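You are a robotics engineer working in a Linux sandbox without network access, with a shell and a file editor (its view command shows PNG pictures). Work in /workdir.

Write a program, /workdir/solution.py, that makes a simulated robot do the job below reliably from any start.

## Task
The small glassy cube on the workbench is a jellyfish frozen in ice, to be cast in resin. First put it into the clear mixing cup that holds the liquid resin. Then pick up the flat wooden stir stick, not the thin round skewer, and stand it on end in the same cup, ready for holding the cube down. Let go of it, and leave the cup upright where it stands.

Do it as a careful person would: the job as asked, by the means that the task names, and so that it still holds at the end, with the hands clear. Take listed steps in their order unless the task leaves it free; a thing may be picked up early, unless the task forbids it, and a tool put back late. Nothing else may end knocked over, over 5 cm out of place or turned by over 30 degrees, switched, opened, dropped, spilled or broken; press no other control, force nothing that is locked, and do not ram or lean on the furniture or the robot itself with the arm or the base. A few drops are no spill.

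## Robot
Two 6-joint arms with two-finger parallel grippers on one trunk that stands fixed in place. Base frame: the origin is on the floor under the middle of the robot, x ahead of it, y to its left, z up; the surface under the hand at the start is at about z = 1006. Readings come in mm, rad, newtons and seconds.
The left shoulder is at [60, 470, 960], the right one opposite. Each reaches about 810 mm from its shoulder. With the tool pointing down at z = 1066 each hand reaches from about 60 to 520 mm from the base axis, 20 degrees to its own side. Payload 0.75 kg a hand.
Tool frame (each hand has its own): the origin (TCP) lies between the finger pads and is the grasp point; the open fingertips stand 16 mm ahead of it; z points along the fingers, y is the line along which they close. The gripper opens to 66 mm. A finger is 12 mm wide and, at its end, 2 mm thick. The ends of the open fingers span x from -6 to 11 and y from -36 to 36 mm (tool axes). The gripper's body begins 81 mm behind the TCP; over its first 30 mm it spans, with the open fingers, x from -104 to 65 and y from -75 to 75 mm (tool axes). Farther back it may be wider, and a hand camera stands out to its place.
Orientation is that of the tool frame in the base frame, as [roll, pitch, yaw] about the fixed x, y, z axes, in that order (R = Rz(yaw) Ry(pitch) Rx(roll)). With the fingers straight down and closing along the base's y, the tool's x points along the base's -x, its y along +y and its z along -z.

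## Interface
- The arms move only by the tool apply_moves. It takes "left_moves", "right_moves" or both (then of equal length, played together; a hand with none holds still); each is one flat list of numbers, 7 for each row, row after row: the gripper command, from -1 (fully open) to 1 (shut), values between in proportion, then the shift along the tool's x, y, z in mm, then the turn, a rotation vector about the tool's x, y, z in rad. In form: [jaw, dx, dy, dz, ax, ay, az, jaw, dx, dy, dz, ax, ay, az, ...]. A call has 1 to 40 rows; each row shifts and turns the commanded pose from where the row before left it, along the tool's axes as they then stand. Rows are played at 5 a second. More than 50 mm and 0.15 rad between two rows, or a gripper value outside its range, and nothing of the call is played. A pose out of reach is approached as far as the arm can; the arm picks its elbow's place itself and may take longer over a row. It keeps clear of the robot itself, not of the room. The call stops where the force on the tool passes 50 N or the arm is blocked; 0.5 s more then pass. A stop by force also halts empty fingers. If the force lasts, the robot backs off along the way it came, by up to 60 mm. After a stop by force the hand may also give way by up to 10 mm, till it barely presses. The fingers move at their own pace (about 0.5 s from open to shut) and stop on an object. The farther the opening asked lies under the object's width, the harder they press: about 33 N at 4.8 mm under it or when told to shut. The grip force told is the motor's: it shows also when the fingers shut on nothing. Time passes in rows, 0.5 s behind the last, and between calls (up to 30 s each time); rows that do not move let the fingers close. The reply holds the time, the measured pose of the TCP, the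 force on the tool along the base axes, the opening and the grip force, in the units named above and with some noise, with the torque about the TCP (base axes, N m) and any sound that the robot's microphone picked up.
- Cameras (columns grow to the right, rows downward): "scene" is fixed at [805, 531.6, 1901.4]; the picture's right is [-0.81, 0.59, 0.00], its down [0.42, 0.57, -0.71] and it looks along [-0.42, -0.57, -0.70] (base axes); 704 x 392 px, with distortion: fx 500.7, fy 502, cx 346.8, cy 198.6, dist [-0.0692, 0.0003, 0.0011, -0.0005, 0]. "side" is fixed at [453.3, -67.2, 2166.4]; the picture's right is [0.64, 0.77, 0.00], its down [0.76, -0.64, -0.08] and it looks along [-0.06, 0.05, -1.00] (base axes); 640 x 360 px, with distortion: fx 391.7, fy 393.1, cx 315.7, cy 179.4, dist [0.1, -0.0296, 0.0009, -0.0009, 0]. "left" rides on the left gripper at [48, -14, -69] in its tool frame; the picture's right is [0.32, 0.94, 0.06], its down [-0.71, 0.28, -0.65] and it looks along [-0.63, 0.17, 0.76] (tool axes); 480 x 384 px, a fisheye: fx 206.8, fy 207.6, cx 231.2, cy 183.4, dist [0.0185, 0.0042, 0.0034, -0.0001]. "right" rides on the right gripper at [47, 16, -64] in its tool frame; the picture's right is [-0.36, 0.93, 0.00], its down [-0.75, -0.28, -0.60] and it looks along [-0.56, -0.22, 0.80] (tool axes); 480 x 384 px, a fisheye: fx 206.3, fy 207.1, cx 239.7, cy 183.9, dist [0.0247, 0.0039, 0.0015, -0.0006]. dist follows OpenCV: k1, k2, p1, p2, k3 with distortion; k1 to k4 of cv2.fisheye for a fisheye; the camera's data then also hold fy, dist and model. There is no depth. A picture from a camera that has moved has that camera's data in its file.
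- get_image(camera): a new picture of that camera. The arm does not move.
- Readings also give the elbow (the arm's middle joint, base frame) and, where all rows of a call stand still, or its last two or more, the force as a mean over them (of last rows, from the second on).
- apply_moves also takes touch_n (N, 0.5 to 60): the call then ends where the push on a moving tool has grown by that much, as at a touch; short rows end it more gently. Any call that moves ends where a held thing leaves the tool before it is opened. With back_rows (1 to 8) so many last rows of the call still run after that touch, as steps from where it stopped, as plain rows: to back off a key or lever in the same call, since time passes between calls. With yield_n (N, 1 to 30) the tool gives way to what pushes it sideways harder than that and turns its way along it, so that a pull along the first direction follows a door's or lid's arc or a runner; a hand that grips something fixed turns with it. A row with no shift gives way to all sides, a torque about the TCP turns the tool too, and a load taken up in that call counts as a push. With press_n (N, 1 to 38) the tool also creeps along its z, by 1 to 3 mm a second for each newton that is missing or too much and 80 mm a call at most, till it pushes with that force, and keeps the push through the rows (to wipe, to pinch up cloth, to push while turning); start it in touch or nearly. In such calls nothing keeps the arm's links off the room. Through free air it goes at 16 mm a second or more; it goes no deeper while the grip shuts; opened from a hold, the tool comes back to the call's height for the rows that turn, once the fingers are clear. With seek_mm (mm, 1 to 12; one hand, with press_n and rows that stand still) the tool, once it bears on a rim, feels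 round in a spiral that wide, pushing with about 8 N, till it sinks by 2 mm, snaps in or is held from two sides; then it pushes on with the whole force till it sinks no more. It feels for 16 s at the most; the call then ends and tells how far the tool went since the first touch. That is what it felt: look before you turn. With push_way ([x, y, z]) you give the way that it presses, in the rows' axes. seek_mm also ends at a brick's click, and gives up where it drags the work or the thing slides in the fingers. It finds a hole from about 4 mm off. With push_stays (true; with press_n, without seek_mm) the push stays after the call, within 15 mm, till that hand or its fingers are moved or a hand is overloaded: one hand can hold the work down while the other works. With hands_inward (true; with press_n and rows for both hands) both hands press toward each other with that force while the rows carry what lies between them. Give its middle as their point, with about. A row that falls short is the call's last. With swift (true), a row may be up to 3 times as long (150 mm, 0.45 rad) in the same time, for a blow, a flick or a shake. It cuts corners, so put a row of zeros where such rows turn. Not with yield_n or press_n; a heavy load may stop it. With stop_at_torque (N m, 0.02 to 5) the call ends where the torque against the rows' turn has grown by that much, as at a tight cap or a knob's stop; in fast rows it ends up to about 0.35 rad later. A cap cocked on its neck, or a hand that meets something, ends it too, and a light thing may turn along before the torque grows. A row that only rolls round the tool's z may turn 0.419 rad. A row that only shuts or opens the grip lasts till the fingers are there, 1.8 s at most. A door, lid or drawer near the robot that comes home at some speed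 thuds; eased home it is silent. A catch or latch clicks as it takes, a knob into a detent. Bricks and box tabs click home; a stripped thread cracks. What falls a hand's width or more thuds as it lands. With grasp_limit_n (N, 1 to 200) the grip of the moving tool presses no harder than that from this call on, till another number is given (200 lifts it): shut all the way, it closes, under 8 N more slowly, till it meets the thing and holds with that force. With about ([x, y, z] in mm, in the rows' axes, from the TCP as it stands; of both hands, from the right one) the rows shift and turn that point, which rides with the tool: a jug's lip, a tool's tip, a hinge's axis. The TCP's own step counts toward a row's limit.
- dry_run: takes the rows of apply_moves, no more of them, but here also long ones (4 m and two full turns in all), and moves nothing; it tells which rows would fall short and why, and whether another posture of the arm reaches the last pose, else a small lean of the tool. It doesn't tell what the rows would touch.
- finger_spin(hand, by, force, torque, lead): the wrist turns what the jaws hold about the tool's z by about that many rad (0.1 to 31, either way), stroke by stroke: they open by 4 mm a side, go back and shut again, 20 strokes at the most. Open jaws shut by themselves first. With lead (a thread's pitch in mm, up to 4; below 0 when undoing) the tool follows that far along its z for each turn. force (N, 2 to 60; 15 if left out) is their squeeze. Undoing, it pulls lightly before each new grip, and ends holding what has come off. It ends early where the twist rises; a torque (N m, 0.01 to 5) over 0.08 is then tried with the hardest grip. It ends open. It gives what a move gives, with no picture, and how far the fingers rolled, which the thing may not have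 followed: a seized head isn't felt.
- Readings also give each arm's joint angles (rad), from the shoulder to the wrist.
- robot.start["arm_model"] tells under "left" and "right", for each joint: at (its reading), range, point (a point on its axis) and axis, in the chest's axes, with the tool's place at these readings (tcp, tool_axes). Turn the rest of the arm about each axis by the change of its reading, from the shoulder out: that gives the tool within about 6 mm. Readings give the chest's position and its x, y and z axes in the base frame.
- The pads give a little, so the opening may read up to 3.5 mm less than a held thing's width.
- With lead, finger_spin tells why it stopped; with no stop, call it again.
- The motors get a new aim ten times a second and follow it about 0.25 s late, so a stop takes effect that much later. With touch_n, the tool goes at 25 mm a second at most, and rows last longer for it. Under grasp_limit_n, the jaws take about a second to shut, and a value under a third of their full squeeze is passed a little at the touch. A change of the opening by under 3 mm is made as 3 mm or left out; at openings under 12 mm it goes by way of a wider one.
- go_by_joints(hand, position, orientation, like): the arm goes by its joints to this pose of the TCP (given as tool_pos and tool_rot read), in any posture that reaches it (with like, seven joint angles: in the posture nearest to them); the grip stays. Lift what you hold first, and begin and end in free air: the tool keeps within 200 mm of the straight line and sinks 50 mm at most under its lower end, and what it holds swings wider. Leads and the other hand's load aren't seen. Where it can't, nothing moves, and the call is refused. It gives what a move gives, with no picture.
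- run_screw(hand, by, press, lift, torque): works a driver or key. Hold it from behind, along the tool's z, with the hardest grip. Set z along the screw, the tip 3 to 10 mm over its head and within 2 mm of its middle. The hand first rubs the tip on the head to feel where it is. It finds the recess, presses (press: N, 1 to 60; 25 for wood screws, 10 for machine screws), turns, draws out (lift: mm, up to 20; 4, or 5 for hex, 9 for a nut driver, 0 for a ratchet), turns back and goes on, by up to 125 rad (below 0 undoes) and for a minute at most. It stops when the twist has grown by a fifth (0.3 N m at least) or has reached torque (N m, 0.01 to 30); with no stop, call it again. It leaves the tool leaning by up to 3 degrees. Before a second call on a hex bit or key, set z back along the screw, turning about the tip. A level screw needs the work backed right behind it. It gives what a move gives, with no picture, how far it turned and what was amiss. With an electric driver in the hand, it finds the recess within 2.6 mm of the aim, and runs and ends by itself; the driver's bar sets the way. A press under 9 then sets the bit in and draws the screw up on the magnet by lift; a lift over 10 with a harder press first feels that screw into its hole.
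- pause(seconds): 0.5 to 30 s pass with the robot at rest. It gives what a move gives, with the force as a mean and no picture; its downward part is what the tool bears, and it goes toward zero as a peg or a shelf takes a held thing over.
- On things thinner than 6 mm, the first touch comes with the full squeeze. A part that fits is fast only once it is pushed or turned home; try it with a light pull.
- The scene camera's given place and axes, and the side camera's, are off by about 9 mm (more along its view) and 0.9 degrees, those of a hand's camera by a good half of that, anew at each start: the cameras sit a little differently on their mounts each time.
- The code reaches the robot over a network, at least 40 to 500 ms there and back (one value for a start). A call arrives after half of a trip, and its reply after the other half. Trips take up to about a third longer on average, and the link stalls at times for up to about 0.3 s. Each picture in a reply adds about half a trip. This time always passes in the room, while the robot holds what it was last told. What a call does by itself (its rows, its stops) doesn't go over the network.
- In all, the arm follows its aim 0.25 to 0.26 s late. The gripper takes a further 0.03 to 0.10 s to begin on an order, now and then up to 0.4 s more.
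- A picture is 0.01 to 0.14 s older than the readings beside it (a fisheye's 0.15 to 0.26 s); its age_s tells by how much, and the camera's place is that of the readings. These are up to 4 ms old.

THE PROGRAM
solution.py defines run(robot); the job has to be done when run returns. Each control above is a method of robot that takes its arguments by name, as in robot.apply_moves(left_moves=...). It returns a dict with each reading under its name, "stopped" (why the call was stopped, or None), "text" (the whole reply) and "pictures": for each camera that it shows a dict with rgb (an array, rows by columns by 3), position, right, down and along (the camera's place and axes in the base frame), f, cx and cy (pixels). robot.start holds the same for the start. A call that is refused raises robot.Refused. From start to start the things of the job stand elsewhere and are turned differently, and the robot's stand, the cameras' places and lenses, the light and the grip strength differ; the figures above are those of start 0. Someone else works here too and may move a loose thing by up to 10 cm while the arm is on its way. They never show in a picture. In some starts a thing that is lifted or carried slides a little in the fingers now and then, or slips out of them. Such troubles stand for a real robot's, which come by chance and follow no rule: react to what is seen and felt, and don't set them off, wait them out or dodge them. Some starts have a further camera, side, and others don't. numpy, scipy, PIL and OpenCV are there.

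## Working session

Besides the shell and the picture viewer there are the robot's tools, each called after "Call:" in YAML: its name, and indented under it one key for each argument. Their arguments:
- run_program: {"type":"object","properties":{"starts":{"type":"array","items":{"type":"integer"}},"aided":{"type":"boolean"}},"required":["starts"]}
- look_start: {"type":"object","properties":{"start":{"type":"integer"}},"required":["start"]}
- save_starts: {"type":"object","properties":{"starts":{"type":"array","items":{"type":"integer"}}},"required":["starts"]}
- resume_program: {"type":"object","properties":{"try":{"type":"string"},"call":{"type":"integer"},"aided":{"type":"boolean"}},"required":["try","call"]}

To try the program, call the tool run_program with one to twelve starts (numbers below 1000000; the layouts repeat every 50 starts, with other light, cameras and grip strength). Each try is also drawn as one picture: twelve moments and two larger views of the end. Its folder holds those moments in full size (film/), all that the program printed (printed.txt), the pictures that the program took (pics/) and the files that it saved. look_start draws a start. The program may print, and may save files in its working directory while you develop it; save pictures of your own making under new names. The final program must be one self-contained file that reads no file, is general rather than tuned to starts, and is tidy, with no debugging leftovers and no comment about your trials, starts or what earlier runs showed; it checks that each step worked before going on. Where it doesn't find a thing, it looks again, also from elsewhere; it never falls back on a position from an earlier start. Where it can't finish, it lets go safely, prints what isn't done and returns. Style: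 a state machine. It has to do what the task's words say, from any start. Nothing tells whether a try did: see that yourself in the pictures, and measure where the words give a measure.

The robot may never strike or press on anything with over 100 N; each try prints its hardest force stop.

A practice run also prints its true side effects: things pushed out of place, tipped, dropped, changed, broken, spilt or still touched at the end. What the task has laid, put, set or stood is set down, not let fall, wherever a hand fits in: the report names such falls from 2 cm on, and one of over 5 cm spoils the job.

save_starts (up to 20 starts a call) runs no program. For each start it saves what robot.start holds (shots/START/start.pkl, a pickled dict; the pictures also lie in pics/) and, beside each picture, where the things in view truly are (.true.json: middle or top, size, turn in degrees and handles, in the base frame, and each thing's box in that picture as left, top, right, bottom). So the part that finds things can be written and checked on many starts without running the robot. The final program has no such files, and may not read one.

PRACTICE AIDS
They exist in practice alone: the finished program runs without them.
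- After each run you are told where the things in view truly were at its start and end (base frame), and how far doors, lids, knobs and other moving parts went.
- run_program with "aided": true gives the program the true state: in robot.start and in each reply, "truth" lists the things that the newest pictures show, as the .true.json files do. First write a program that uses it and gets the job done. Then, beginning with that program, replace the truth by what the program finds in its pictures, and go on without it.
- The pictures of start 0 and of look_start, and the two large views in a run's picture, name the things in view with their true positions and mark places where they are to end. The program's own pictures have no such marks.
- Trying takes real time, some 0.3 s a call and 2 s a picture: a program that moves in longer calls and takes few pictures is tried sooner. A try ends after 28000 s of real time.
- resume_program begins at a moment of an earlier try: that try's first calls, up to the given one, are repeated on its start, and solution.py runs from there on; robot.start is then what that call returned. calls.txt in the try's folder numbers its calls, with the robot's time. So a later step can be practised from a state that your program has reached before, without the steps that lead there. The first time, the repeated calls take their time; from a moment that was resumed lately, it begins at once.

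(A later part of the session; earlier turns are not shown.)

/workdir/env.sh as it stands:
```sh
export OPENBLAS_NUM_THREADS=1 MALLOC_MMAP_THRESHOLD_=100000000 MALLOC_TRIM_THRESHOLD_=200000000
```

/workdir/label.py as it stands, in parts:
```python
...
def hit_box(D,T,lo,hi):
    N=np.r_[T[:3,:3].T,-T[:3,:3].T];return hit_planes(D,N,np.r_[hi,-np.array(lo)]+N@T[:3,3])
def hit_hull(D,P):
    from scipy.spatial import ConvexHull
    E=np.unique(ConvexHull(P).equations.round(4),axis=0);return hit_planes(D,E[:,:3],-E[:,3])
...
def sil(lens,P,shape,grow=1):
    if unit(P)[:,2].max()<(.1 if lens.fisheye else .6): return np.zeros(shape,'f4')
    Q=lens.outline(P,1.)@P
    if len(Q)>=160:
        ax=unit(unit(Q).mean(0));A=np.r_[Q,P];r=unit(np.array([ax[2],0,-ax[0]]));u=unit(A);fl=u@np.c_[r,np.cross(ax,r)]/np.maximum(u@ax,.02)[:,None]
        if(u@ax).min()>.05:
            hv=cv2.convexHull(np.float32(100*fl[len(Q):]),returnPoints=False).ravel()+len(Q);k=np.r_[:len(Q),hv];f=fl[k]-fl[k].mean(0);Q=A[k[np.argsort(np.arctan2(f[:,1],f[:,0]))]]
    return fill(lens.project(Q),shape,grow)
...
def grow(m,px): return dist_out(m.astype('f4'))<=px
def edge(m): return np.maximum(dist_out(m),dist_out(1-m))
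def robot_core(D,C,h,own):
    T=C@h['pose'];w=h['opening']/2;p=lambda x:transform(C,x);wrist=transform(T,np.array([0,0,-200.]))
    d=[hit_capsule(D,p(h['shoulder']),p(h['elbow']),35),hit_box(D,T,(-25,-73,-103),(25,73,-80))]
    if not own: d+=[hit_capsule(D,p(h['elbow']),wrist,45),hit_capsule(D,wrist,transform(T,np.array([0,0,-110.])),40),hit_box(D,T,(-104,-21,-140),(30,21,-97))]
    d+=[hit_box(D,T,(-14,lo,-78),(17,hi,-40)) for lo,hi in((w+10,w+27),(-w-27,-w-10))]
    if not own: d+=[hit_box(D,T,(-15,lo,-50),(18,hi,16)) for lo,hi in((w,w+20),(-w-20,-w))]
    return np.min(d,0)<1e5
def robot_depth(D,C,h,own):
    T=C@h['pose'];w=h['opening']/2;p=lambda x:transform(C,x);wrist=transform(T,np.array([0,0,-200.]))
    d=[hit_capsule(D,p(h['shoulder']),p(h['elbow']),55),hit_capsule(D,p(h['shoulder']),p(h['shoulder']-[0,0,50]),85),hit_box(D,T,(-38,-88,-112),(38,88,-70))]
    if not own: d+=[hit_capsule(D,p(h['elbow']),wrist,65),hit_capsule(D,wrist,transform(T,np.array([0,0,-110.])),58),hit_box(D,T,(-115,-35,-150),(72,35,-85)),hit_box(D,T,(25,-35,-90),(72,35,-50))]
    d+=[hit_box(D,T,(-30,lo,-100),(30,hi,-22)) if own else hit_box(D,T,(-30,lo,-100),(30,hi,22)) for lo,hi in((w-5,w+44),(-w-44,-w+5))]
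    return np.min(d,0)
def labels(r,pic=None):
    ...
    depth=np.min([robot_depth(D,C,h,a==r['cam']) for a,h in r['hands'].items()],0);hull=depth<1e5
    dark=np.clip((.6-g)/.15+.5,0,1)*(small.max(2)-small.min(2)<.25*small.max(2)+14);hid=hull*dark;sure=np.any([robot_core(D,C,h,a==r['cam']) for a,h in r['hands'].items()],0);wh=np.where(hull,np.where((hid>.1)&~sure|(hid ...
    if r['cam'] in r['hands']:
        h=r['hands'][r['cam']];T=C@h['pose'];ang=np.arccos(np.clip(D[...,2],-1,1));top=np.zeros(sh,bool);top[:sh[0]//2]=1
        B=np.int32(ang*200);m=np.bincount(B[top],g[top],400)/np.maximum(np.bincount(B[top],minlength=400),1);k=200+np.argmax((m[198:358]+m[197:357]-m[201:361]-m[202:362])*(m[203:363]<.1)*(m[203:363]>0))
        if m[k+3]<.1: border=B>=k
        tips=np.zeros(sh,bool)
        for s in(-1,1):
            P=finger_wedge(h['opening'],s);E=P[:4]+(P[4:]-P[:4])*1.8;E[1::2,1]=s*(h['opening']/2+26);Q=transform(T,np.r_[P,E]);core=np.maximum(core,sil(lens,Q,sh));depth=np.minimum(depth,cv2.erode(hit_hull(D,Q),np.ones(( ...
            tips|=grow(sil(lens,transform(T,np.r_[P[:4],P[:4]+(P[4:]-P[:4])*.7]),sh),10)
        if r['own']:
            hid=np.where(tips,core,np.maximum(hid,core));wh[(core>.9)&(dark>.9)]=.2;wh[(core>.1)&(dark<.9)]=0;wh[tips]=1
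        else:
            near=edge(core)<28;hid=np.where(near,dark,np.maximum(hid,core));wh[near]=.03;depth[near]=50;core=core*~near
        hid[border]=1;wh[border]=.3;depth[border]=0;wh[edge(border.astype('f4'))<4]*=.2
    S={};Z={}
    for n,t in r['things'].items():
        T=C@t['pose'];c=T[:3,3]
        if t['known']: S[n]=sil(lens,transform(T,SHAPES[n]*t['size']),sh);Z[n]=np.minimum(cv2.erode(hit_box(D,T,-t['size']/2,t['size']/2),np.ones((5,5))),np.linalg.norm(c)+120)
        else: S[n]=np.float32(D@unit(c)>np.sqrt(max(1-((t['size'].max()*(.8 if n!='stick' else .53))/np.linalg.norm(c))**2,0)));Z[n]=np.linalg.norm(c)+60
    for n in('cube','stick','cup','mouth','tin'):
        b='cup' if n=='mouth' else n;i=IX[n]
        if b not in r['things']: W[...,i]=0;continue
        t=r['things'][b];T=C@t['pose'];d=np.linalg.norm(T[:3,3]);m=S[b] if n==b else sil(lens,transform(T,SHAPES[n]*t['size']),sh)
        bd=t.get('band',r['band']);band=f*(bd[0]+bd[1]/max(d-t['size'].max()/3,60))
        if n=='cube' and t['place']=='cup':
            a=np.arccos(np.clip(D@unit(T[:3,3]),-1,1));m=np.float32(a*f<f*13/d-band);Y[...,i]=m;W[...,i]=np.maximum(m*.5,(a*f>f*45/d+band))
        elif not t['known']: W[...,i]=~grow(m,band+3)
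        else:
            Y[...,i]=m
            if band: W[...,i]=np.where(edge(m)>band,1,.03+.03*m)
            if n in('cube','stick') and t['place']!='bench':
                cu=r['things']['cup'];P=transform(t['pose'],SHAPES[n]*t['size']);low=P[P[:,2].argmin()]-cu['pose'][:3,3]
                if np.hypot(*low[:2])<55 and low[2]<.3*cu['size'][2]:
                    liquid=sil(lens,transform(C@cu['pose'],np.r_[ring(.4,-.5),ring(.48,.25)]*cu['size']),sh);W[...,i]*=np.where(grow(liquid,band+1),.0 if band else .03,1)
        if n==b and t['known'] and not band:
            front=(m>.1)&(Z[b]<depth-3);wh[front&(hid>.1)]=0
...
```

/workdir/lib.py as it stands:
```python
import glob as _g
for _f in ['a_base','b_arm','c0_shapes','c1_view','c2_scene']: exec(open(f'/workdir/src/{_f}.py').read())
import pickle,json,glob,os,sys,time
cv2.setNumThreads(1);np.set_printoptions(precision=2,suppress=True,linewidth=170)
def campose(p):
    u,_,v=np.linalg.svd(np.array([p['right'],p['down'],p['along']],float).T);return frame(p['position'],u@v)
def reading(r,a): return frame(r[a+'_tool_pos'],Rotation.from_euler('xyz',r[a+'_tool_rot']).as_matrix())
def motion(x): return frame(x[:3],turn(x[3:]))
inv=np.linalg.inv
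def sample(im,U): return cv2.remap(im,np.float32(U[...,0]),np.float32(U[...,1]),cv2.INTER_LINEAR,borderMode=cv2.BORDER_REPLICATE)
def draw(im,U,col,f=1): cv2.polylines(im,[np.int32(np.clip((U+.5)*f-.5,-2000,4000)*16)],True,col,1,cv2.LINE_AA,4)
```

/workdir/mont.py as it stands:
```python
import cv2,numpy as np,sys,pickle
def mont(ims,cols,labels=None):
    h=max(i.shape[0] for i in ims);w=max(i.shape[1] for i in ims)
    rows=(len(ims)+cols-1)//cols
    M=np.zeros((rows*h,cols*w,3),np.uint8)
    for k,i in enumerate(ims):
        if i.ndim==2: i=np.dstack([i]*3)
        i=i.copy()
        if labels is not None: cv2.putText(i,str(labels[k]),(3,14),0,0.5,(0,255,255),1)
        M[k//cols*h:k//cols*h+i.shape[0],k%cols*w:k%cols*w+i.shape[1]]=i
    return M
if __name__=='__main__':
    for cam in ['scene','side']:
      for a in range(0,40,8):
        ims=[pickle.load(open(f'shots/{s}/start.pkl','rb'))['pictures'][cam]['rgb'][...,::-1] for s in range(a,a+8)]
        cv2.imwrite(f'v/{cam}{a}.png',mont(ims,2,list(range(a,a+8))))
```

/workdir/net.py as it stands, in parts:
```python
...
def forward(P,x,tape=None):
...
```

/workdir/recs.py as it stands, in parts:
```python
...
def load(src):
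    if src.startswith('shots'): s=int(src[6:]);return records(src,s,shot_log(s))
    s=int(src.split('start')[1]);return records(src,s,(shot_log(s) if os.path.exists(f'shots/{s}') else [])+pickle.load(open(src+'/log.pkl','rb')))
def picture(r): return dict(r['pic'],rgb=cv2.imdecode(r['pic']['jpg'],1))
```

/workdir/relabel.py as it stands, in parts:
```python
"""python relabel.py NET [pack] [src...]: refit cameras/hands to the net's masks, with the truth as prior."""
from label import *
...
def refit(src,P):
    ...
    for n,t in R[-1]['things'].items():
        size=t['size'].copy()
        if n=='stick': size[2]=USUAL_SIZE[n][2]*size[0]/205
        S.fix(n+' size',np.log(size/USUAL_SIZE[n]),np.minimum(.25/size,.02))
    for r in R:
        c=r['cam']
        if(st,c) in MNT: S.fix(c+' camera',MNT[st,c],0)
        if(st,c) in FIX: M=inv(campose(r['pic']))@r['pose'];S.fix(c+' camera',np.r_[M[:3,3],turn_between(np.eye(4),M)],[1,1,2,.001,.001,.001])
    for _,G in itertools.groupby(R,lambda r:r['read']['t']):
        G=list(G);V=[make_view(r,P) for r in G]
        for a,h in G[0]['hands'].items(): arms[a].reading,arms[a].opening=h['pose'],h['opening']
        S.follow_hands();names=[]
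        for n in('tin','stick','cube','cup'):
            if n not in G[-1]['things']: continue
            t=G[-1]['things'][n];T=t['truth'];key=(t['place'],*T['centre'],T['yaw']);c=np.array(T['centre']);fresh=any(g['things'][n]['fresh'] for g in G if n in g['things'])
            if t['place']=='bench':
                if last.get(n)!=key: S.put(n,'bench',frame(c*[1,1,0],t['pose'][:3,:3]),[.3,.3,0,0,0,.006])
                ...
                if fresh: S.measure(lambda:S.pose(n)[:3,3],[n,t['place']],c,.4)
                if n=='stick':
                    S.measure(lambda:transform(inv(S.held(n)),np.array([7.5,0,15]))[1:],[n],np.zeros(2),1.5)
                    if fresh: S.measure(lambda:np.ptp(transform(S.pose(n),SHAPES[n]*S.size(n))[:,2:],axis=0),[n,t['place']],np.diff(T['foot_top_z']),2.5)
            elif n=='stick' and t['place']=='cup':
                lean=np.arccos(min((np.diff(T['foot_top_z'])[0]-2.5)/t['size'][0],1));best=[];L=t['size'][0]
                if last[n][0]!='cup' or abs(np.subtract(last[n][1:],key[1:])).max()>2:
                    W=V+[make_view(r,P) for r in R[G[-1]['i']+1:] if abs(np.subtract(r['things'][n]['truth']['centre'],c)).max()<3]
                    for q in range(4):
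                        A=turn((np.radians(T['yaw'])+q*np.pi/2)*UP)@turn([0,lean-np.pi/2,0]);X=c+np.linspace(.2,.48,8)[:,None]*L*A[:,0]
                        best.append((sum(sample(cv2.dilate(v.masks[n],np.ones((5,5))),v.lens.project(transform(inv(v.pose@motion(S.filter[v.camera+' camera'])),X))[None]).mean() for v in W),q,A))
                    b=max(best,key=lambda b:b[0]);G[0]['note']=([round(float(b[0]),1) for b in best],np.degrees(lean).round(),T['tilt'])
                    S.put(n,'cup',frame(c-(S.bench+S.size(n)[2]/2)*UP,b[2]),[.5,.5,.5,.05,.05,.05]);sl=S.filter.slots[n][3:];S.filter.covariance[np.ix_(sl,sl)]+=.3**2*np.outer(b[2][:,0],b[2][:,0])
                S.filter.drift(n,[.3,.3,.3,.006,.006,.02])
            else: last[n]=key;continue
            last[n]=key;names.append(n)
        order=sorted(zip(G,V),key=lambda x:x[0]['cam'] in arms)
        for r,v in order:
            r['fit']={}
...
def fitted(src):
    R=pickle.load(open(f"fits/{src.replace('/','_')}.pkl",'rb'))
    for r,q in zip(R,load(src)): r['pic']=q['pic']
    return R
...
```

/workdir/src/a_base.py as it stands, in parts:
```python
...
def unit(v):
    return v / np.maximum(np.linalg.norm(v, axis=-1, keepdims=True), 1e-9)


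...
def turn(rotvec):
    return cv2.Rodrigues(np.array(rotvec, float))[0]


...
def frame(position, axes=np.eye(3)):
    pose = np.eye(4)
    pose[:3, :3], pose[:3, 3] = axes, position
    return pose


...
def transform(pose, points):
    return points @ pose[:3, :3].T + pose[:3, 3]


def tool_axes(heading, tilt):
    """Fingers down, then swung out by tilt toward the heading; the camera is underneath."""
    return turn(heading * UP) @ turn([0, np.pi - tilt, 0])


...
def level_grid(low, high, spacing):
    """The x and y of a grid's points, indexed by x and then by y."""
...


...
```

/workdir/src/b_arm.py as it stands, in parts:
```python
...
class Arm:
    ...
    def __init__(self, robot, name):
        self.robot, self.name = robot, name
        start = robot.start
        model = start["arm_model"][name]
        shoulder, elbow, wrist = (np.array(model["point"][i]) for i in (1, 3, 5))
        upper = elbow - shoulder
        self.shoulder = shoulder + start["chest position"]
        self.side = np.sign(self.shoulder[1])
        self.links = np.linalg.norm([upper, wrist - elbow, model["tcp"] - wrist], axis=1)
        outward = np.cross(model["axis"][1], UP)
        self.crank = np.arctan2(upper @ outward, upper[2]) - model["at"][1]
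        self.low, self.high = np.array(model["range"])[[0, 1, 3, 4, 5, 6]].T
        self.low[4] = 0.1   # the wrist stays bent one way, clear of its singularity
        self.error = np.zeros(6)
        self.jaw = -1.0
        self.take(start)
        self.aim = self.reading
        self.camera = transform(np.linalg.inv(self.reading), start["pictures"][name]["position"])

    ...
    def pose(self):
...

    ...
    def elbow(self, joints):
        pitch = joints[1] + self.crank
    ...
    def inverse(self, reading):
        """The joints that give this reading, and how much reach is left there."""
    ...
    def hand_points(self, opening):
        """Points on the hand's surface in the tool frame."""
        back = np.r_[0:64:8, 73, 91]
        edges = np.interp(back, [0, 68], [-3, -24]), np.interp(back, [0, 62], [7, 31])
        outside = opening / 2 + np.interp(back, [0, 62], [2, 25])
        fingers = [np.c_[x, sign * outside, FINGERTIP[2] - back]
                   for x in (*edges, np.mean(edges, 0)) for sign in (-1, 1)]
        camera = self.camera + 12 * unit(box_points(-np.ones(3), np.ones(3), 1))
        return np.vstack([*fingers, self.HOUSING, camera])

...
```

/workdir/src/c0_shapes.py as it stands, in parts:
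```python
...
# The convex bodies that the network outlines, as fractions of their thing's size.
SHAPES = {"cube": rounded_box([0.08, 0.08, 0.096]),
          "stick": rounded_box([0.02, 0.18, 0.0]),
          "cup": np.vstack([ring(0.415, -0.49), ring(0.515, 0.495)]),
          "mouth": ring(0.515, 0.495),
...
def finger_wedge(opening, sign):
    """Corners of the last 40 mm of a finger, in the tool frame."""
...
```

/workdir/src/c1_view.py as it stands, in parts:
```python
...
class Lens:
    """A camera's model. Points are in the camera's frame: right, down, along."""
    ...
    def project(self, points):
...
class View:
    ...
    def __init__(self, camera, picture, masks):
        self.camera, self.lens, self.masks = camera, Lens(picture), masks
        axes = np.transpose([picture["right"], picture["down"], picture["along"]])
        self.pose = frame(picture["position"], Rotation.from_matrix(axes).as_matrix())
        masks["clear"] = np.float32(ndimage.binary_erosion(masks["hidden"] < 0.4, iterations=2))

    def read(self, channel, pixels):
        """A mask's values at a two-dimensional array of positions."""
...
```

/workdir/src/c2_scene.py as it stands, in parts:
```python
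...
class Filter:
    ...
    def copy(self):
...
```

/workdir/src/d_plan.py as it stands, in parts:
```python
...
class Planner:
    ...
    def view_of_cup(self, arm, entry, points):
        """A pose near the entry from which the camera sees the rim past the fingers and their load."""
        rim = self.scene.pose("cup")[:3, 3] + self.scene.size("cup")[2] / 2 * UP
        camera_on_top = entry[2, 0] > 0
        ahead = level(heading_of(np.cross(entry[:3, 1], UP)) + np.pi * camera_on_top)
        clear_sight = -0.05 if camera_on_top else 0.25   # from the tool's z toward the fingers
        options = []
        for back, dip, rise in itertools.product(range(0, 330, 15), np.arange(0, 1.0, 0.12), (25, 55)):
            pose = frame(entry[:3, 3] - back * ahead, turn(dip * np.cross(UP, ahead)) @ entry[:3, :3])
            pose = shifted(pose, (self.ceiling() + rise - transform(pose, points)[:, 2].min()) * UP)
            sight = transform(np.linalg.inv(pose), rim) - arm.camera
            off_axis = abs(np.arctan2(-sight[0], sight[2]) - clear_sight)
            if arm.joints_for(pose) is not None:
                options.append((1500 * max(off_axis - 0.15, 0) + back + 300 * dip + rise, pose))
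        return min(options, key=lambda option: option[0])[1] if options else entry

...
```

View /workdir/v/a.png

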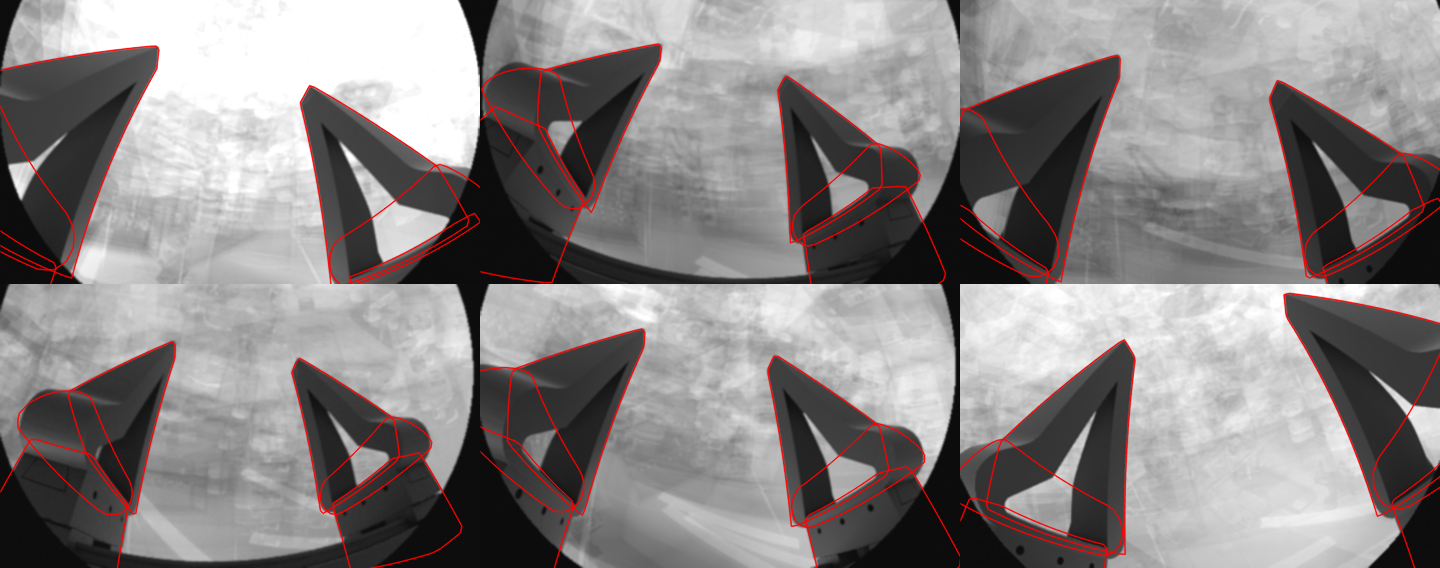

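```bash
cd /workdir && . ./env.sh && python - <<'E'
s=open('label.py').read()
s=s.replace("def robot_core(D,C,h,own):","""def finger_parts(w,s):
    P=finger_wedge(0,1);E=P[:4]+(P[4:]-P[:4])*np.array([1.82,1.33,1.82,1.33])[:,None]
    K=np.array([[x,20.25+10*np.cos(t),-47.5+10*np.sin(t)] for x in(-24,24) for t in np.arange(12)*np.pi/6]);B=np.array([[x,y,z] for x in(-17,20.4) for y in(8,26.4) for z in(-55,-85)])
    return [(Q+[0,w/2,0])*[1,s,1] for Q in(np.r_[P,E],K,B)]
def robot_core(D,C,h,own):""")
s=s.replace("    d+=[hit_box(D,T,(-30,lo,-100),(30,hi,-22)) if own else hit_box(D,T,(-30,lo,-100),(30,hi,22)) for lo,hi in((w-5,w+44),(-w-44,-w+5))]","    if not own: d+=[hit_box(D,T,(-30,lo,-100),(30,hi,22)) for lo,hi in((w-5,w+40),(-w-40,-w+5))]")
s=s.replace("    d+=[hit_box(D,T,(-14,lo,-78),(17,hi,-40))","    if not own: d+=[hit_box(D,T,(-14,lo,-78),(17,hi,-40))")
a=s.index("            P=finger_wedge(h['opening'],s);E=");b=s.index("            tips|=")
s=s[:a]+"""            P=finger_wedge(h['opening'],s)
            for k,Q in enumerate(finger_parts(h['opening'],s)):
                Q=transform(T,Q);m=sil(lens,Q,sh);core=np.maximum(core,m);depth=np.minimum(depth,np.where(m>.3,50,1e6) if k else cv2.erode(hit_hull(D,Q),np.ones((3,3))))
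"""+s[b:]
s=s.replace("wh[(core>.9)&(dark>.9)]=.2;wh[(core>.1)&(dark<.9)]=0;wh[tips]=1","wh[core>.5]=.25;wh[edge(core)<5]*=.3;wh[tips]=1")
s=s.replace("Y[...,i]=m\n            if band:","Y[...,i]=m\n            if n!='tin' and 'tin' in S: W[...,i]=np.where((S['tin']>.5)&(Z['tin']<Z[b])&grow(m,6),.2,1)\n            if band:")
open('label.py','w').write(s)
s=open('relabel.py').read()
s=s.replace("v.lens.project(transform(inv(v.pose@motion(S.filter[v.camera+' camera'])),X))[None]).mean()","v.lens.project(transform(inv(guess(v)),X))[None]/2).mean()")
s=s.replace("    for _,G in itertools","""    def guess(v):
        C=v.pose
        if v.camera in arms: B=arms[v.camera].bracket;H=C@inv(B);e=S.filter[v.camera];C=frame(H[:3,3]+e[:3],turn(e[3:])@H[:3,:3])@B
        return C@motion(S.filter[v.camera+' camera'])
    for _,G in itertools""")
open('relabel.py','w').write(s)
s=open('src/b_arm.py').read()
s=s.replace("np.interp(back, [0, 68], [-3, -24]), np.interp(back, [0, 62], [7, 31])","np.interp(back, [0, 73], [-0.7, -26.5]), np.interp(back, [0, 73], [9.2, 24.5])").replace("np.interp(back, [0, 62], [2, 25])","np.interp(back, [0, 64, 75], [2, 30, 26.5])").replace("np.r_[0:64:8, 73, 91]","np.r_[0:65:8, 73, 91]")
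s=s.replace('''        self.camera = transform(np.linalg.inv(self.reading), start["pictures"][name]["position"])''','''        self.bracket = np.linalg.solve(self.reading, camera_pose(start["pictures"][name]))''').replace("camera = self.camera + 12","camera = self.bracket[:3, 3] + 12")
open('src/b_arm.py','w').write(s)
s=open('src/d_plan.py').read().replace("- arm.camera","- arm.bracket[:3, 3]");open('src/d_plan.py','w').write(s)
s=open('src/c1_view.py').read()
s=s.replace('''        axes = np.transpose([picture["right"], picture["down"], picture["along"]])
        self.pose = frame(picture["position"], Rotation.from_matrix(axes).as_matrix())
''','''        self.pose = camera_pose(picture)
''');open('src/c1_view.py','w').write(s)
s=open('src/a_base.py').read()
s=s.replace('''def tool_axes''','''def camera_pose(picture):
    axes = np.transpose([picture["right"], picture["down"], picture["along"]])
    return frame(picture["position"], Rotation.from_matrix(axes).as_matrix())


def tool_axes''');open('src/a_base.py','w').write(s)
E
time python relabel.py nets/r1.pkl && cat > shapes.py <<'E'
from lib import *
R=[r for f in glob.glob('fits/runs*') for r in pickle.load(open(f,'rb'))]
def tab(A,k,bins,name):
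    print(' ',name,' '.join(f"[{a:.2f}] {np.nanmedian(A[m,3]/A[m,5]):.2f}/{np.median(A[m&np.isfinite(A[:,4]),4]):.1f}" for a,b in zip(bins,bins[1:]) for m in[(k>=a)&(k<b)] if np.isfinite(A[m,3]).sum()>30))
for n in('cube','stick','cup','tin'):
    A0=np.vstack([r['resid'][n] for r in R if n in r['resid'] and r['things'][n]['place']=='bench' and r['fit'].get(n,[0]*4)[3]]);print(n,'raw mm / net px');A=A0[A0[:,5]>1.1]
    tab(A0,A0[:,5],[0,.4,.6,1,1.5,2,5],'ppm');z=[-.51,-.48,-.45,-.4,-.3,-.15,0,.15,.3,.4,.45,.48,.51]
    if n=='stick': m=abs(A[:,1])>.49;tab(A[m],A[m,0],z,'sides x');m=abs(A[:,0])>.475;tab(A[m],A[m,1],z,'ends y');m=abs(A[:,0])>.499;tab(A[m],A[m,0],[-1,0,1],'end')
    else: tab(A,A[:,2],z,'z')
    if n=='cube':
        for s in(-1,1): m=s*A[:,2]>.45;tab(A[m],abs(A[m,:2]).min(1),[0,.1,.2,.3,.36,.42,.5],f'edge{s}')
if 'notes' in sys.argv:
    for r in R:
        if 'note' in r: print(r['start'],r['i'],*map(str,r['note']),end=' | ')
E
python shapes.py notes
```

```text
cube raw mm / net px
  ppm [0.00] -0.65/0.1 [0.40] -0.58/0.1 [0.60] -0.57/0.7 [1.00] -0.36/1.3 [1.50] -0.35/1.7 [2.00] -0.32/1.0
  z [-0.48] -0.15/1.9 [-0.45] -0.44/0.9 [-0.40] -1.15/-0.3 [-0.30] -1.05/0.4 [-0.15] -0.95/0.7 [0.00] -0.79/0.7 [0.15] -0.56/0.8 [0.30] -0.50/1.0 [0.40] -0.16/2.0 [0.45] -0.43/1.3 [0.48] -0.33/1.3
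  edge-1 [0.00] -0.11/2.8 [0.10] -0.10/2.7 [0.20] -0.10/2.4 [0.30] -0.16/2.1 [0.36] -0.51/1.2 [0.42] -1.02/-0.2
  edge1 [0.00] -0.21/1.8 [0.10] -0.23/1.7 [0.20] -0.33/1.6 [0.30] -0.56/1.2 [0.36] -0.78/0.6 [0.42] -0.92/-0.1
stick raw mm / net px
  ppm [0.00] -0.63/0.2 [0.40] -0.58/0.1 [0.60] 0.00/0.8 [1.00] 0.00/1.7 [1.50] -0.13/1.9 [2.00] -0.10/1.3
  sides x [-0.48] -0.13/1.3 [-0.45] -0.11/1.7 [-0.40] -0.12/1.8 [-0.30] -0.09/1.6 [-0.15] 0.00/2.0 [0.00] 0.00/2.1 [0.15] 0.00/1.9 [0.30] 0.00/1.8 [0.40] -0.09/1.7 [0.45] -0.09/1.4 [0.48] 0.00/1.5
  ends y [-0.51] -0.12/1.4 [-0.48] -0.33/1.0 [-0.45] -0.25/0.6 [-0.40] -0.16/1.0 [-0.30] -0.12/1.4 [-0.15] -0.11/1.5 [0.00] -0.15/1.5 [0.15] -0.17/0.8 [0.30] -0.13/0.5 [0.40] 0.00/0.6 [0.45] 0.00/1.0 [0.48] 0.00/1.2
  end [-1.00] -0.09/1.7 [0.00] -0.16/1.1
cup raw mm / net px
  ppm [0.00] 0.66/0.0 [0.40] -0.48/-0.0 [0.60] 0.00/0.1 [1.00] -0.65/0.3 [1.50] -0.80/0.7 [2.00] -0.46/0.5
  z [-0.51] 0.59/0.8 [-0.40] 1.30/1.5 [-0.30] 1.06/0.8 [-0.15] 0.86/0.7 [0.00] 0.21/0.5 [0.15] -0.18/0.0 [0.30] -0.60/-0.7 [0.40] -0.71/-0.7 [0.45] -1.01/0.1 [0.48] -0.87/0.7
tin raw mm / net px
  ppm [0.00] 0.00/-0.0 [0.40] 0.00/0.1 [0.60] 0.00/0.4 [1.00] 0.00/0.5 [1.50] 0.00/0.4 [2.00] 0.12/0.2
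  z [-0.51] 0.00/0.5 [-0.48] 0.00/0.8 [-0.45] 0.00/0.8 [-0.40] 0.00/0.7 [-0.30] 0.00/0.5 [-0.15] 0.00/0.4 [0.00] 0.00/0.5 [0.15] 0.00/0.4 [0.30] 0.00/0.0 [0.40] 0.00/-0.5 [0.45] -0.38/-0.4 [0.48] -0.20/0.6
31 75 [4.1, 1.0, 0.5, 0.3] 24.0 114 | 61 95 [1.7, 1.4, 0.4, 0.3] 20.0 105 | 61 96 [1.4, 0.8, 0.2, 0.2] 26.0 115 | 57 73 [1.8, 0.2, 0.1, 0.4] 22.0 112 | 21 58 [1.7, 0.1, 0.1, 0.8] 23.0 112 | 2 83 [1.6, 0.2, 0.8, 1.1] 26.0 115 | 26 60 [0.2, 0.1, 2.3, 0.3] 25.0 114 | 10 73 [3.3, 0.2, 0.1, 2.5] 29.0 64 | 9 87 [2.2, 0.5, 0.4, 0.4] 23.0 113 | 9 88 [1.3, 0.6, 0.4, 0.4] 24.0 114 | 4 73 [1.0, 0.9, 0.5, 0.1] 23.0 112 | 3 58 [2.4, 1.2, 0.5, 1.7] 23.0 113 | 80 61 [0.1, 0.1, 2.9, 1.3] 24.0 113 | 80 62 [0.1, 0.1, 1.8, 1.0] 23.0 113 | 16 58 [0.1, 0.0, 0.0, 0.0] 18.0 108 | 16 59 [0.8, 0.7, 0.0, 0.1] 24.0 112 | 24 60 [0.9, 0.5, 0.2, 0.1] 23.0 112 | 24 61 [0.4, 0.4, 0.2, 0.1] 24.0 112 | 1 73 [1.9, 0.5, 0.2, 0.8] 26.0 116 | 1 74 [1.8, 0.4, 0.1, 0.8] 26.0 116 | 0 58 [3.0, 1.5, 0.3, 0.2] 24.0 113 | 84 82 [2.8, 0.3, 0.1, 0.1] 24.0 113 | 113 52 [2.5, 0.2, 0.1, 1.1] 24.0 113 | 34 96 [2.9, 1.0, 0.2, 0.8] 24.0 113 | 5 88 [1.8, 0.5, 0.1, 0.1] 25.0 115 | 78 52 [0.8, 0.1, 0.4, 0.6] 22.0 112 | 78 53 [2.0, 0.4, 0.1, 0.9] 23.0 113 | 33 76 [0.9, 0.2, 0.7, 0.7] 24.0 114 | 33 77 [0.8, 0.2, 0.6, 0.9] 24.0 113 | 6 58 [1.7, 1.1, 1.4, 0.2] 24.0 68 | 30 84 [0.1, 0.1, 2.4, 0.3] 24.0 112 | 72 76 [0.1, 0.2, 1.6, 1.0] 22.0 112 | 72 77 [0.1, 0.2, 0.7, 0.9] 22.0 112 | 25 76 [2.7, 1.6, 0.2, 0.1] 25.0 114 | 25 77 [2.1, 1.6, 0.2, 0.1] 26.0 115 | 12 58 [2.1, 0.9, 1.0, 0.4] 25.0 115 | 82 62 [0.1, 0.1, 1.7, 0.1] 23.0 112 | 82 63 [0.1, 0.1, 1.3, 0.1] 23.0 112 | 14 58 [3.2, 0.1, 0.1, 1.9] 24.0 112 | 17 88 [0.2, 0.2, 2.9, 0.7] 26.0 116 | 28 60 [1.7, 0.3, 0.4, 0.9] 23.0 112 | 61 60 [1.4, 0.2, 0.2, 0.1] 26.0 116 | 61 61 [1.3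, 0.2, 0.2, 0.1] 26.0 116 | 29 76 [0.0, 0.0, 0.2, 0.0] 25.0 115 | 29 77 [1.2, 1.2, 3.5, 0.4] 25.0 115 | 29 79 [0.7, 0.7, 2.5, 0.4] 25.0 115 | 19 73 [2.0, 0.3, 0.2, 0.6] 25.0 115 | 20 58 [1.4, 0.2, 0.5, 0.3] 24.0 115 | 20 59 [1.0, 0.2, 0.5, 0.3] 26.0 116 | 23 87 [2.7, 0.3, 0.4, 1.6] 23.0 112 | 27 76 [1.6, 0.2, 0.2, 0.2] 25.0 114 | 11 58 [0.9, 0.5, 0.1, 0.1] 25.0 115 | 11 59 [0.9, 0.4, 0.1, 0.1] 26.0 116 | 15 83 [1.0, 0.0, 0.0, 0.1] 24.0 114 | 15 84 [2.3, 1.1, 0.3, 0.4] 25.0 114 | 58 51 [1.3, 0.2, 0.1, 0.3] 23.0 112 | 
real	2m34.802s
user	5m5.342s
sys	0m0.507s
```

```bash
cd /workdir && . ./env.sh && sed -i 's/rounded_box(\[0.08, 0.08, 0.096\])/rounded_box([0.12, 0.12, 0.085])/; s/ring(0.415, -0.49)/ring(0.425, -0.49)/; s/ring(0.515, 0.495)/ring(0.51, 0.495)/g' src/c0_shapes.py && sed -i 's/for q in range(4):/for q in(0,2):/' relabel.py && time python relabel.py nets/r1.pkl pack && (ZOOM=1.8 nohup python train.py nets/r2.pkl 12000 0.010 nets/r1.pkl > train2.log 2>&1 &) ; cat > herr.py <<'E'
from lib import *
from types import SimpleNamespace as NS
st=pickle.load(open('shots/0/start.pkl','rb'));ARM={a:Arm(NS(start=st),a) for a in('left','right')}
def axes(arm,q):
    R=turn(q[0]*UP);y=R[:,1];F=R@turn([0,q[1]+q[2],0]);G=F@turn(q[3]*UP);T=arm.forward(q);e=arm.elbow(q);w=e+arm.links[1]*F[:,2]
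    return np.array([UP,y,y,F[:,2],G[:,1],T[:3,2]]),np.array([arm.shoulder,arm.shoulder,e,w,w,w]),T
G=[]
for f in sorted(glob.glob('fits/runs*')):
    R=pickle.load(open(f,'rb'))
    for a,arm in ARM.items():
        g=[]
        for r in R:
            h=r['hands'][a]
            if r['cam']!=a or not r['own'] or np.sqrt(np.diag(h['cov'])[:3]).max()>1.6: continue
            H=reading(r['read'],a);q=arm.inverse(H)[0];A,Pn,T=axes(arm,q);J=np.c_[np.cross(A,T[:3,3]-Pn),A].T
            ms=[(.5*(Pn[1]+Pn[2]),1.,1),(.5*(Pn[2]+Pn[3]),1.,2),(Pn[3],.5,2),(Pn[3]+70*T[:3,2],.9,5)]
            tau=np.array([sum(m*9.81e-3*np.cross(c-Pn[j],-UP)@A[j] for c,m,k in ms if j<=k) for j in range(6)])
            fr=J.T@np.r_[np.array(r['read'][a+'_wrist_force'])*1e-3,r['read'][a+'_moment']]
            g.append(NS(e=h['error'],cov=h['cov'],J=J,T=T,tau=tau,q=q,fr=fr,r=r))
        if len(g)>8: G.append(g)
def blk(R): return linalg.block_diag(R,R)
def cross(v): return np.cross(np.eye(3),v)
M={'const':lambda o:np.diag([6,6,6,.03,.03,.03]),'joint':lambda o:o.J*.02,'tool':lambda o:blk(o.T[:3,:3])*[3,3,3,.02,.02,.02],'toolS':lambda o:blk(o.T[:3,:3])*[.7,.7,.7,.004,.004,.004],'sag':lambda o:o.J*o.tau*[0,.003,.003,.02,.02,0],'gain':lambda o:o.J*o.q*.01,
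'sin':lambda o:np.c_[o.J*np.sin(o.q),o.J*np.cos(o.q)]*.007,'fr':lambda o:o.J*np.tanh(o.fr/[1,1,1,.1,.1,.1])*.003,'base':lambda o:np.r_[-cross(o.T[:3,3]-ARM[o.r['cam']].shoulder),np.eye(3)]*.01,'shift':lambda o:np.eye(6)[:,:3]*8}
sd=np.array([1,1,1,.003,.003,.003])
def test(ks,verbose=0):
    E=[];X=[];ll=0
    for g in G:
        A=np.vstack([np.hstack([M[k](o) for k in ks])/sd[:,None] for o in g]);b=np.concatenate([o.e/sd for o in g]);N=A.T@A+np.eye(A.shape[1]);x=np.linalg.solve(N,A.T@b);E.append((b-A@x).reshape(-1,6)*sd);X.append(x);ll+=b@(b-A@x)+np.linalg.slogdet(N)[1]
    E=np.vstack(E);print(ks,1.48*np.median(abs(E),0)*[1,1,1,57,57,57],(ll/len(E)).round(2))
    if verbose: print('   mean',np.mean(X,0),'\n   sd',np.std(X,0))
    return np.array(X)
if __name__=='__main__':
    E=np.array([o.e for g in G for o in g]);print(len(G),len(E),E.mean(0)*[1,1,1,57,57,57],E.std(0)*[1,1,1,57,57,57])
    for ks in(['const'],['tool'],['joint'],['const','tool'],['joint','tool'],['joint','const'],['joint','tool','sag'],['joint','const','tool'],['joint','const','tool','sag'],['joint','const','tool','gain'],['joint','const','tool','fr'],['joint','const','tool','sin']): test(ks)
    test(['joint','const','tool','sag','gain','fr'],1)
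E
python herr.py
```

```text
68 1559 [ 0.61  0.13 -0.13  0.09  0.04  0.72] [3.39 4.44 4.21 2.36 1.97 1.8 ]
['const'] [2.09 2.08 2.55 0.73 0.73 0.65] 110.46
['tool'] [2.15 2.59 2.52 1.   1.01 0.7 ] 182.13
['joint'] [1.69 1.58 1.64 0.38 0.43 0.35] 38.02
['const', 'tool'] [1.67 1.73 2.11 0.43 0.47 0.54] 67.96
['joint', 'tool'] [1.2  1.18 1.29 0.31 0.34 0.3 ] 29.64
['joint', 'const'] [0.95 0.98 1.09 0.32 0.33 0.26] 24.05
['joint', 'tool', 'sag'] [1.18 1.17 1.25 0.29 0.31 0.28] 28.39
['joint', 'const', 'tool'] [0.83 0.8  0.91 0.27 0.29 0.25] 21.2
['joint', 'const', 'tool', 'sag'] [0.81 0.8  0.91 0.26 0.24 0.23] 20.34
['joint', 'const', 'tool', 'gain'] [0.78 0.77 0.91 0.24 0.24 0.21] 19.61
['joint', 'const', 'tool', 'fr'] [0.84 0.81 0.89 0.26 0.27 0.24] 21.2
['joint', 'const', 'tool', 'sin'] [0.73 0.77 0.9  0.23 0.23 0.2 ] 19.15
['joint', 'const', 'tool', 'sag', 'gain', 'fr'] [0.75 0.77 0.86 0.23 0.22 0.2 ] 19.5
   mean [-0.07  0.24 -0.23  0.03  0.08 -0.28 -0.01  0.07  0.2   0.11  0.14  0.05 -0.36  0.    0.36  0.01  0.06 -0.28  0.   -0.02 -0.14  0.03  0.16  0.   -0.04  0.15  0.17 -0.14
 -0.04  0.08  0.04  0.02 -0.05  0.02  0.04 -0.1 ] 
   sd [0.73 0.57 0.68 1.82 1.   0.8  0.84 0.62 0.6  0.49 0.49 0.48 0.45 0.54 0.75 0.41 0.42 0.8  0.   0.28 0.57 0.96 0.79 0.   0.65 0.64 0.47 0.79 0.63 0.59 0.28 0.29 0.36
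 0.46 0.43 0.67]
real	4m16.438s
user	8m26.275s
sys	0m0.681s
```

```bash
cd /workdir && . ./env.sh && cat > herr2.py <<'E'
from herr import *
import herr
sd[:]=[1.2,1.2,1.2,.006,.006,.006]
M['joint']=lambda o:o.J*[.017,.013,.015,.04,.022,.022]
M['play']=lambda o:o.J*np.tanh(o.tau/.05)*.005
M['toolT']=lambda o:blk(o.T[:3,:3])[:,:3]*3
def links(o):
    a=ARM[o.r['cam']];A,P,T=axes(a,o.q);return np.r_[np.array([unit(P[2]-P[1]),unit(P[3]-P[2]),T[:3,2]]).T*3,np.zeros((3,3))]
M['len']=links
def tilts(o):
    A,P,T=axes(ARM[o.r['cam']],o.q);B=np.array([np.cross(A[0],A[1]),[1,0,0],[0,1,0],np.cross(A[2],A[3]),np.cross(A[3],A[4]),np.cross(A[4],A[5])]);Q=P[[0,0,0,2,3,3]];return np.c_[np.cross(B,T[:3,3]-Q),B].T*.007
M['tilt']=tilts
for ks in(['joint'],['joint','shift'],['joint','len'],['joint','toolT'],['joint','shift','toolT'],['joint','shift','len'],['joint','shift','play'],['joint','shift','tilt'],['joint','shift','gain'],['joint','shift','sin'],['joint','shift','sag'],['joint','shift','len','tilt','play']): test(ks)
X=test(['joint','shift','len'],1);print(np.corrcoef(X.T).round(1))
# how the leftover changes between consecutive looks
D=[]
for g,x in zip(G,X):
    res=[o.e-np.hstack([M[k](o) for k in['joint','shift','len']])@x for o in g]
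    for a,b,u,v in zip(g,g[1:],res,res[1:]): D.append([np.linalg.norm(a.q-b.q),*(u-v)])
D=np.array(D)
for lo,hi in zip([0,.05,.15,.3,.6,1.2,2.4],[.05,.15,.3,.6,1.2,2.4,9]): m=(D[:,0]>=lo)&(D[:,0]<hi);print(lo,m.sum(),np.percentile(abs(D[m,1:]),[68,97],axis=0).ravel()*([1,1,1,57,57,57]*2))
E
python herr2.py; cat train2.log
```

```text
['joint'] [1.55 1.51 1.51 0.4  0.46 0.36] 15.48
['joint', 'shift'] [0.99 0.92 1.17 0.36 0.39 0.3 ] 10.99
['joint', 'len'] [1.14 1.2  1.21 0.38 0.43 0.34] 13.28
['joint', 'toolT'] [1.08 1.09 1.15 0.39 0.43 0.34] 13.03
['joint', 'shift', 'toolT'] [0.83 0.82 1.   0.36 0.39 0.29] 10.33
['joint', 'shift', 'len'] [0.86 0.84 1.03 0.36 0.39 0.3 ] 10.67
['joint', 'shift', 'play'] [1.   0.93 1.16 0.33 0.36 0.29] 10.84
['joint', 'shift', 'tilt'] [0.94 0.89 1.   0.31 0.33 0.26] 10.03
['joint', 'shift', 'gain'] [0.93 0.87 1.1  0.32 0.33 0.3 ] 10.6
['joint', 'shift', 'sin'] [0.91 0.87 1.04 0.33 0.32 0.27] 10.43
['joint', 'shift', 'sag'] [0.98 0.91 1.09 0.33 0.34 0.3 ] 10.76
['joint', 'shift', 'len', 'tilt', 'play'] [0.81 0.8  0.85 0.3  0.32 0.26] 9.74
['joint', 'shift', 'len'] [0.86 0.84 1.03 0.36 0.39 0.3 ] 10.67
   mean [-0.02  0.16 -0.07  0.07  0.21 -0.58  0.04 -0.02  0.22 -0.22  0.22  0.18] 
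   sd [0.8  0.53 0.53 1.16 0.99 1.43 0.69 0.58 0.4  0.65 0.49 0.94]
[[ 1.  -0.  -0.1 -0.9  0.1  0.2 -0.   0.5 -0.2  0.1  0.   0.2]
 [-0.   1.  -0.6 -0.1  0.   0.  -0.2  0.3  0.5 -0.1 -0.2 -0.1]
 [-0.1 -0.6  1.   0.2  0.1 -0.2  0.5 -0.2  0.1  0.2  0.1 -0.2]
 [-0.9 -0.1  0.2  1.  -0.1 -0.1  0.  -0.7  0.1 -0.   0.  -0.2]
 [ 0.1  0.   0.1 -0.1  1.   0.   0.8  0.1  0.   0.2 -0.1 -0.1]
 [ 0.2  0.  -0.2 -0.1  0.   1.  -0.1  0.1 -0.2  0.1  0.  -0.1]
 [-0.  -0.2  0.5  0.   0.8 -0.1  1.   0.1  0.2  0.  -0.2 -0. ]
 [ 0.5  0.3 -0.2 -0.7  0.1  0.1  0.1  1.  -0.   0.  -0.2 -0. ]
 [-0.2  0.5  0.1  0.1  0.  -0.2  0.2 -0.   1.  -0.4 -0.1  0.1]
 [ 0.1 -0.1  0.2 -0.   0.2  0.1  0.   0.  -0.4  1.   0.1 -0.1]
 [ 0.  -0.2  0.1  0.  -0.1  0.  -0.2 -0.2 -0.1  0.1  1.  -0.1]
 [ 0.2 -0.1 -0.2 -0.2 -0.1 -0.1 -0.  -0.   0.1 -0.1 -0.1  1. ]]
0 102 [0.4  0.35 0.32 0.11 0.08 0.1  0.95 1.   0.98 0.44 0.35 0.32]
0.05 166 [0.47 0.44 0.62 0.14 0.16 0.12 1.16 0.95 1.77 0.43 0.58 0.41]
0.15 444 [0.58 0.63 0.6  0.21 0.18 0.22 1.45 1.44 1.77 0.5  0.49 0.7 ]
0.3 301 [0.76 0.83 0.91 0.26 0.26 0.36 2.45 2.57 2.9  1.02 0.86 1.24]
0.6 268 [1.26 1.39 1.31 0.38 0.4  0.46 3.2  2.94 4.14 1.06 1.01 1.39]
1.2 167 [1.78 1.73 2.02 0.53 0.64 0.39 4.67 4.69 5.36 1.38 1.58 1.01]
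2.4 43 [1.99 1.74 2.23 0.55 0.6  0.34 4.1  4.43 4.37 1.06 1.57 0.94]
3692 pictures 204472 weights
```

```bash
cd /workdir && . ./env.sh && cat > herr3.py <<'E'
from herr import *
sd[:]=[1.2,1.2,1.2,.006,.006,.006];js=np.array([.014,.008,.009,.045,.022,.03])
def Jat(a,q):
    A,P,T=axes(ARM[a],q);return np.c_[np.cross(A,T[:3,3]-P),0*A].T
M['toolT']=lambda o:blk(o.T[:3,:3])[:,:3]*1.5
for name,ref in dict(none=None,start=lambda a:ARM[a].reading,work=lambda a:frame([480,ARM[a].side*150,1050],tool_axes(-ARM[a].side*.65,.5)),down=lambda a:frame([430,ARM[a].side*200,1000],tool_axes(-ARM[a].side*.6,0))).items():
    J0={a:Jat(a,ARM[a].inverse(ref(a))[0]) if ref else 0 for a in ARM};M['joint']=lambda o:(o.J-J0[o.r['cam']])*js;M['shift']=lambda o:np.eye(6)[:,:3]*4;print(name);test(['joint','shift','toolT'],1)
E
python herr3.py
```

```text
none
['joint', 'shift', 'toolT'] [0.84 0.81 1.01 0.36 0.39 0.29] 10.18
   mean [ 0.01  0.36 -0.16  0.05  0.18 -0.42  0.06 -0.11  0.26 -0.64 -0.09  0.3 ] 
   sd [0.99 0.64 0.58 1.04 0.98 1.04 1.21 0.94 0.62 0.76 0.82 1.06]
start
['joint', 'shift', 'toolT'] [0.85 0.83 1.01 0.36 0.39 0.29] 10.09
   mean [ 0.    0.33 -0.14  0.05  0.18 -0.42  0.05  0.01  0.18 -0.62 -0.1   0.29] 
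   sd [0.96 0.64 0.63 1.03 0.98 1.04 0.53 0.74 0.45 0.76 0.78 1.09]
work
['joint', 'shift', 'toolT'] [0.85 0.82 1.01 0.36 0.39 0.29] 10.1
   mean [ 0.01  0.34 -0.15  0.05  0.18 -0.42  0.06  0.08 -0.06 -0.61 -0.09  0.32] 
   sd [0.98 0.69 0.62 1.03 0.98 1.05 0.43 0.92 0.69 0.75 0.79 1.06]
down
['joint', 'shift', 'toolT'] [0.85 0.82 1.01 0.36 0.39 0.29] 10.08
   mean [ 0.01  0.33 -0.15  0.05  0.18 -0.42 -0.    0.09  0.04 -0.62 -0.09  0.3 ] 
   sd [0.97 0.68 0.62 1.03 0.98 1.05 0.48 0.83 0.41 0.75 0.78 1.07]
```

```bash
cd /workdir && . ./env.sh
cat > ortho.py <<'E'
from relabel import *
from mont import mont
ims=[];labs=[]
for src in sys.argv[1:]:
    R=fitted(src);r=[r for r in R if r['cam']=='right' and r['tag'] in('high','view') and r['things']['cube']['place']=='cup' and r['things']['stick']['truth']['centre']==R[0]['things']['stick']['truth']['centre']]
    r=max(r,key=lambda r:r['things']['stick']['match'][0]**3*unit(r['pose'][:3,3]-r['things']['stick']['pose'][:3,3])[2]**2/np.linalg.norm(r['pose'][:3,3]-r['things']['stick']['pose'][:3,3]));p=picture(r);T=r['things']['stick']['pose'];c=T[:3,3]
    g=level_grid((-120,-190),(120,190),.8)[::-1,::-1]+c[:2];X=np.c_[g.reshape(-1,2),np.full(g.size//2,r['bench']+15)];im=sample(p['rgb'],Lens(p).project(transform(inv(r['pose']),X)).reshape(g.shape))[...,::-1].copy()
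    px=lambda P:(np.array([190,120])-(P[:,1::-1]-c[1::-1]))/.8-1
    for n in('stick','tin'): t=r['things'][n];draw(im,cv2.convexHull(np.float32(px(transform(t['pose'],SHAPES[n]*t['size']))))[:,0],(0,255,0))
    ims.append(im);labs.append(src[5:])
cv2.imwrite('v/a.png',mont(ims,3,labs))
E
python ortho.py runs/011_start1 runs/011_start2 runs/009_start58 runs/013_start30 runs/013_start31 runs/010_start82 runs/011_start11 runs/013_start33 runs/013_start34
```

```text
Traceback (most recent call last):
  File "/workdir/ortho.py", line 6, in <module>
    r=max(r,key=lambda r:r['things']['stick']['match'][0]**3*unit(r['pose'][:3,3]-r['things']['stick']['pose'][:3,3])[2]**2/np.linalg.norm(r['pose'][:3,3]-r['things']['stick']['pose'][:3,3]));p=picture(r);T=r['things']['stick']['pose'];c=T[:3,3]
ValueError: max() iterable argument is empty
```

View /workdir/v/a.png

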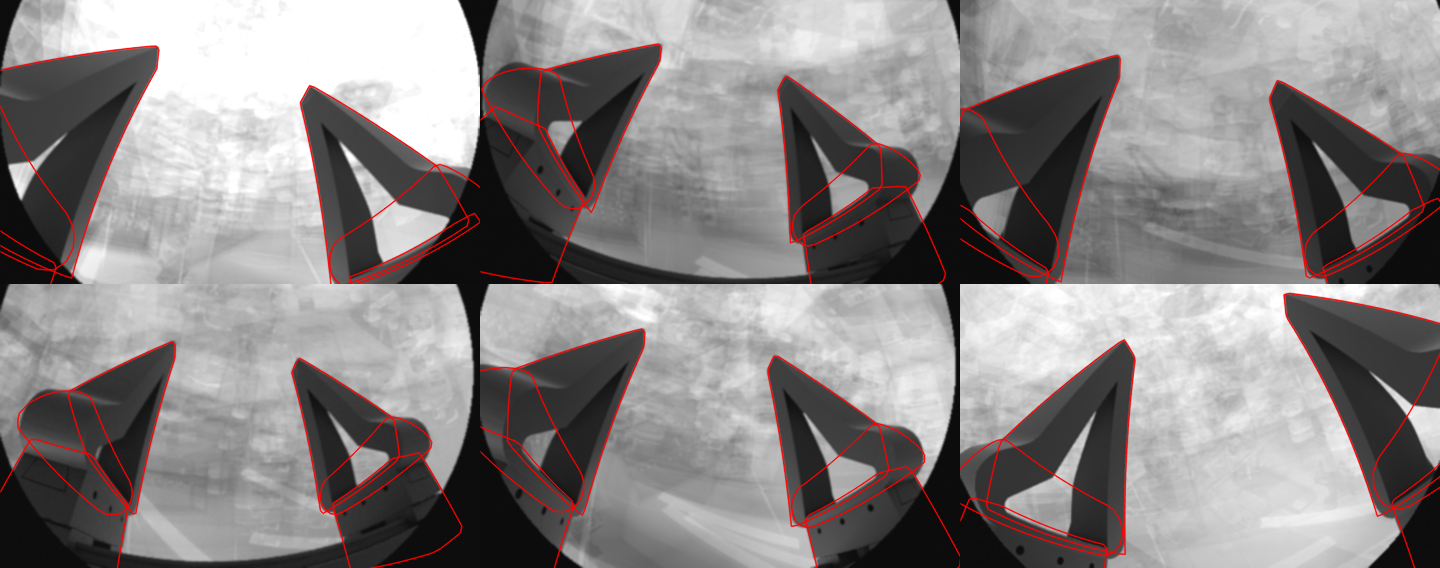

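```bash
cd /workdir && . ./env.sh && sed -i "s/r\['cam'\]=='right' and r\['tag'\] in('high','view') and r\['things'\]\['cube'\]\['place'\]=='cup' and //" ortho.py && python ortho.py runs/011_start1 runs/011_start2 runs/009_start58 runs/013_start30 runs/013_start31 runs/010_start82 runs/011_start11 runs/013_start33 runs/013_start34
```

```text
(no output)
```

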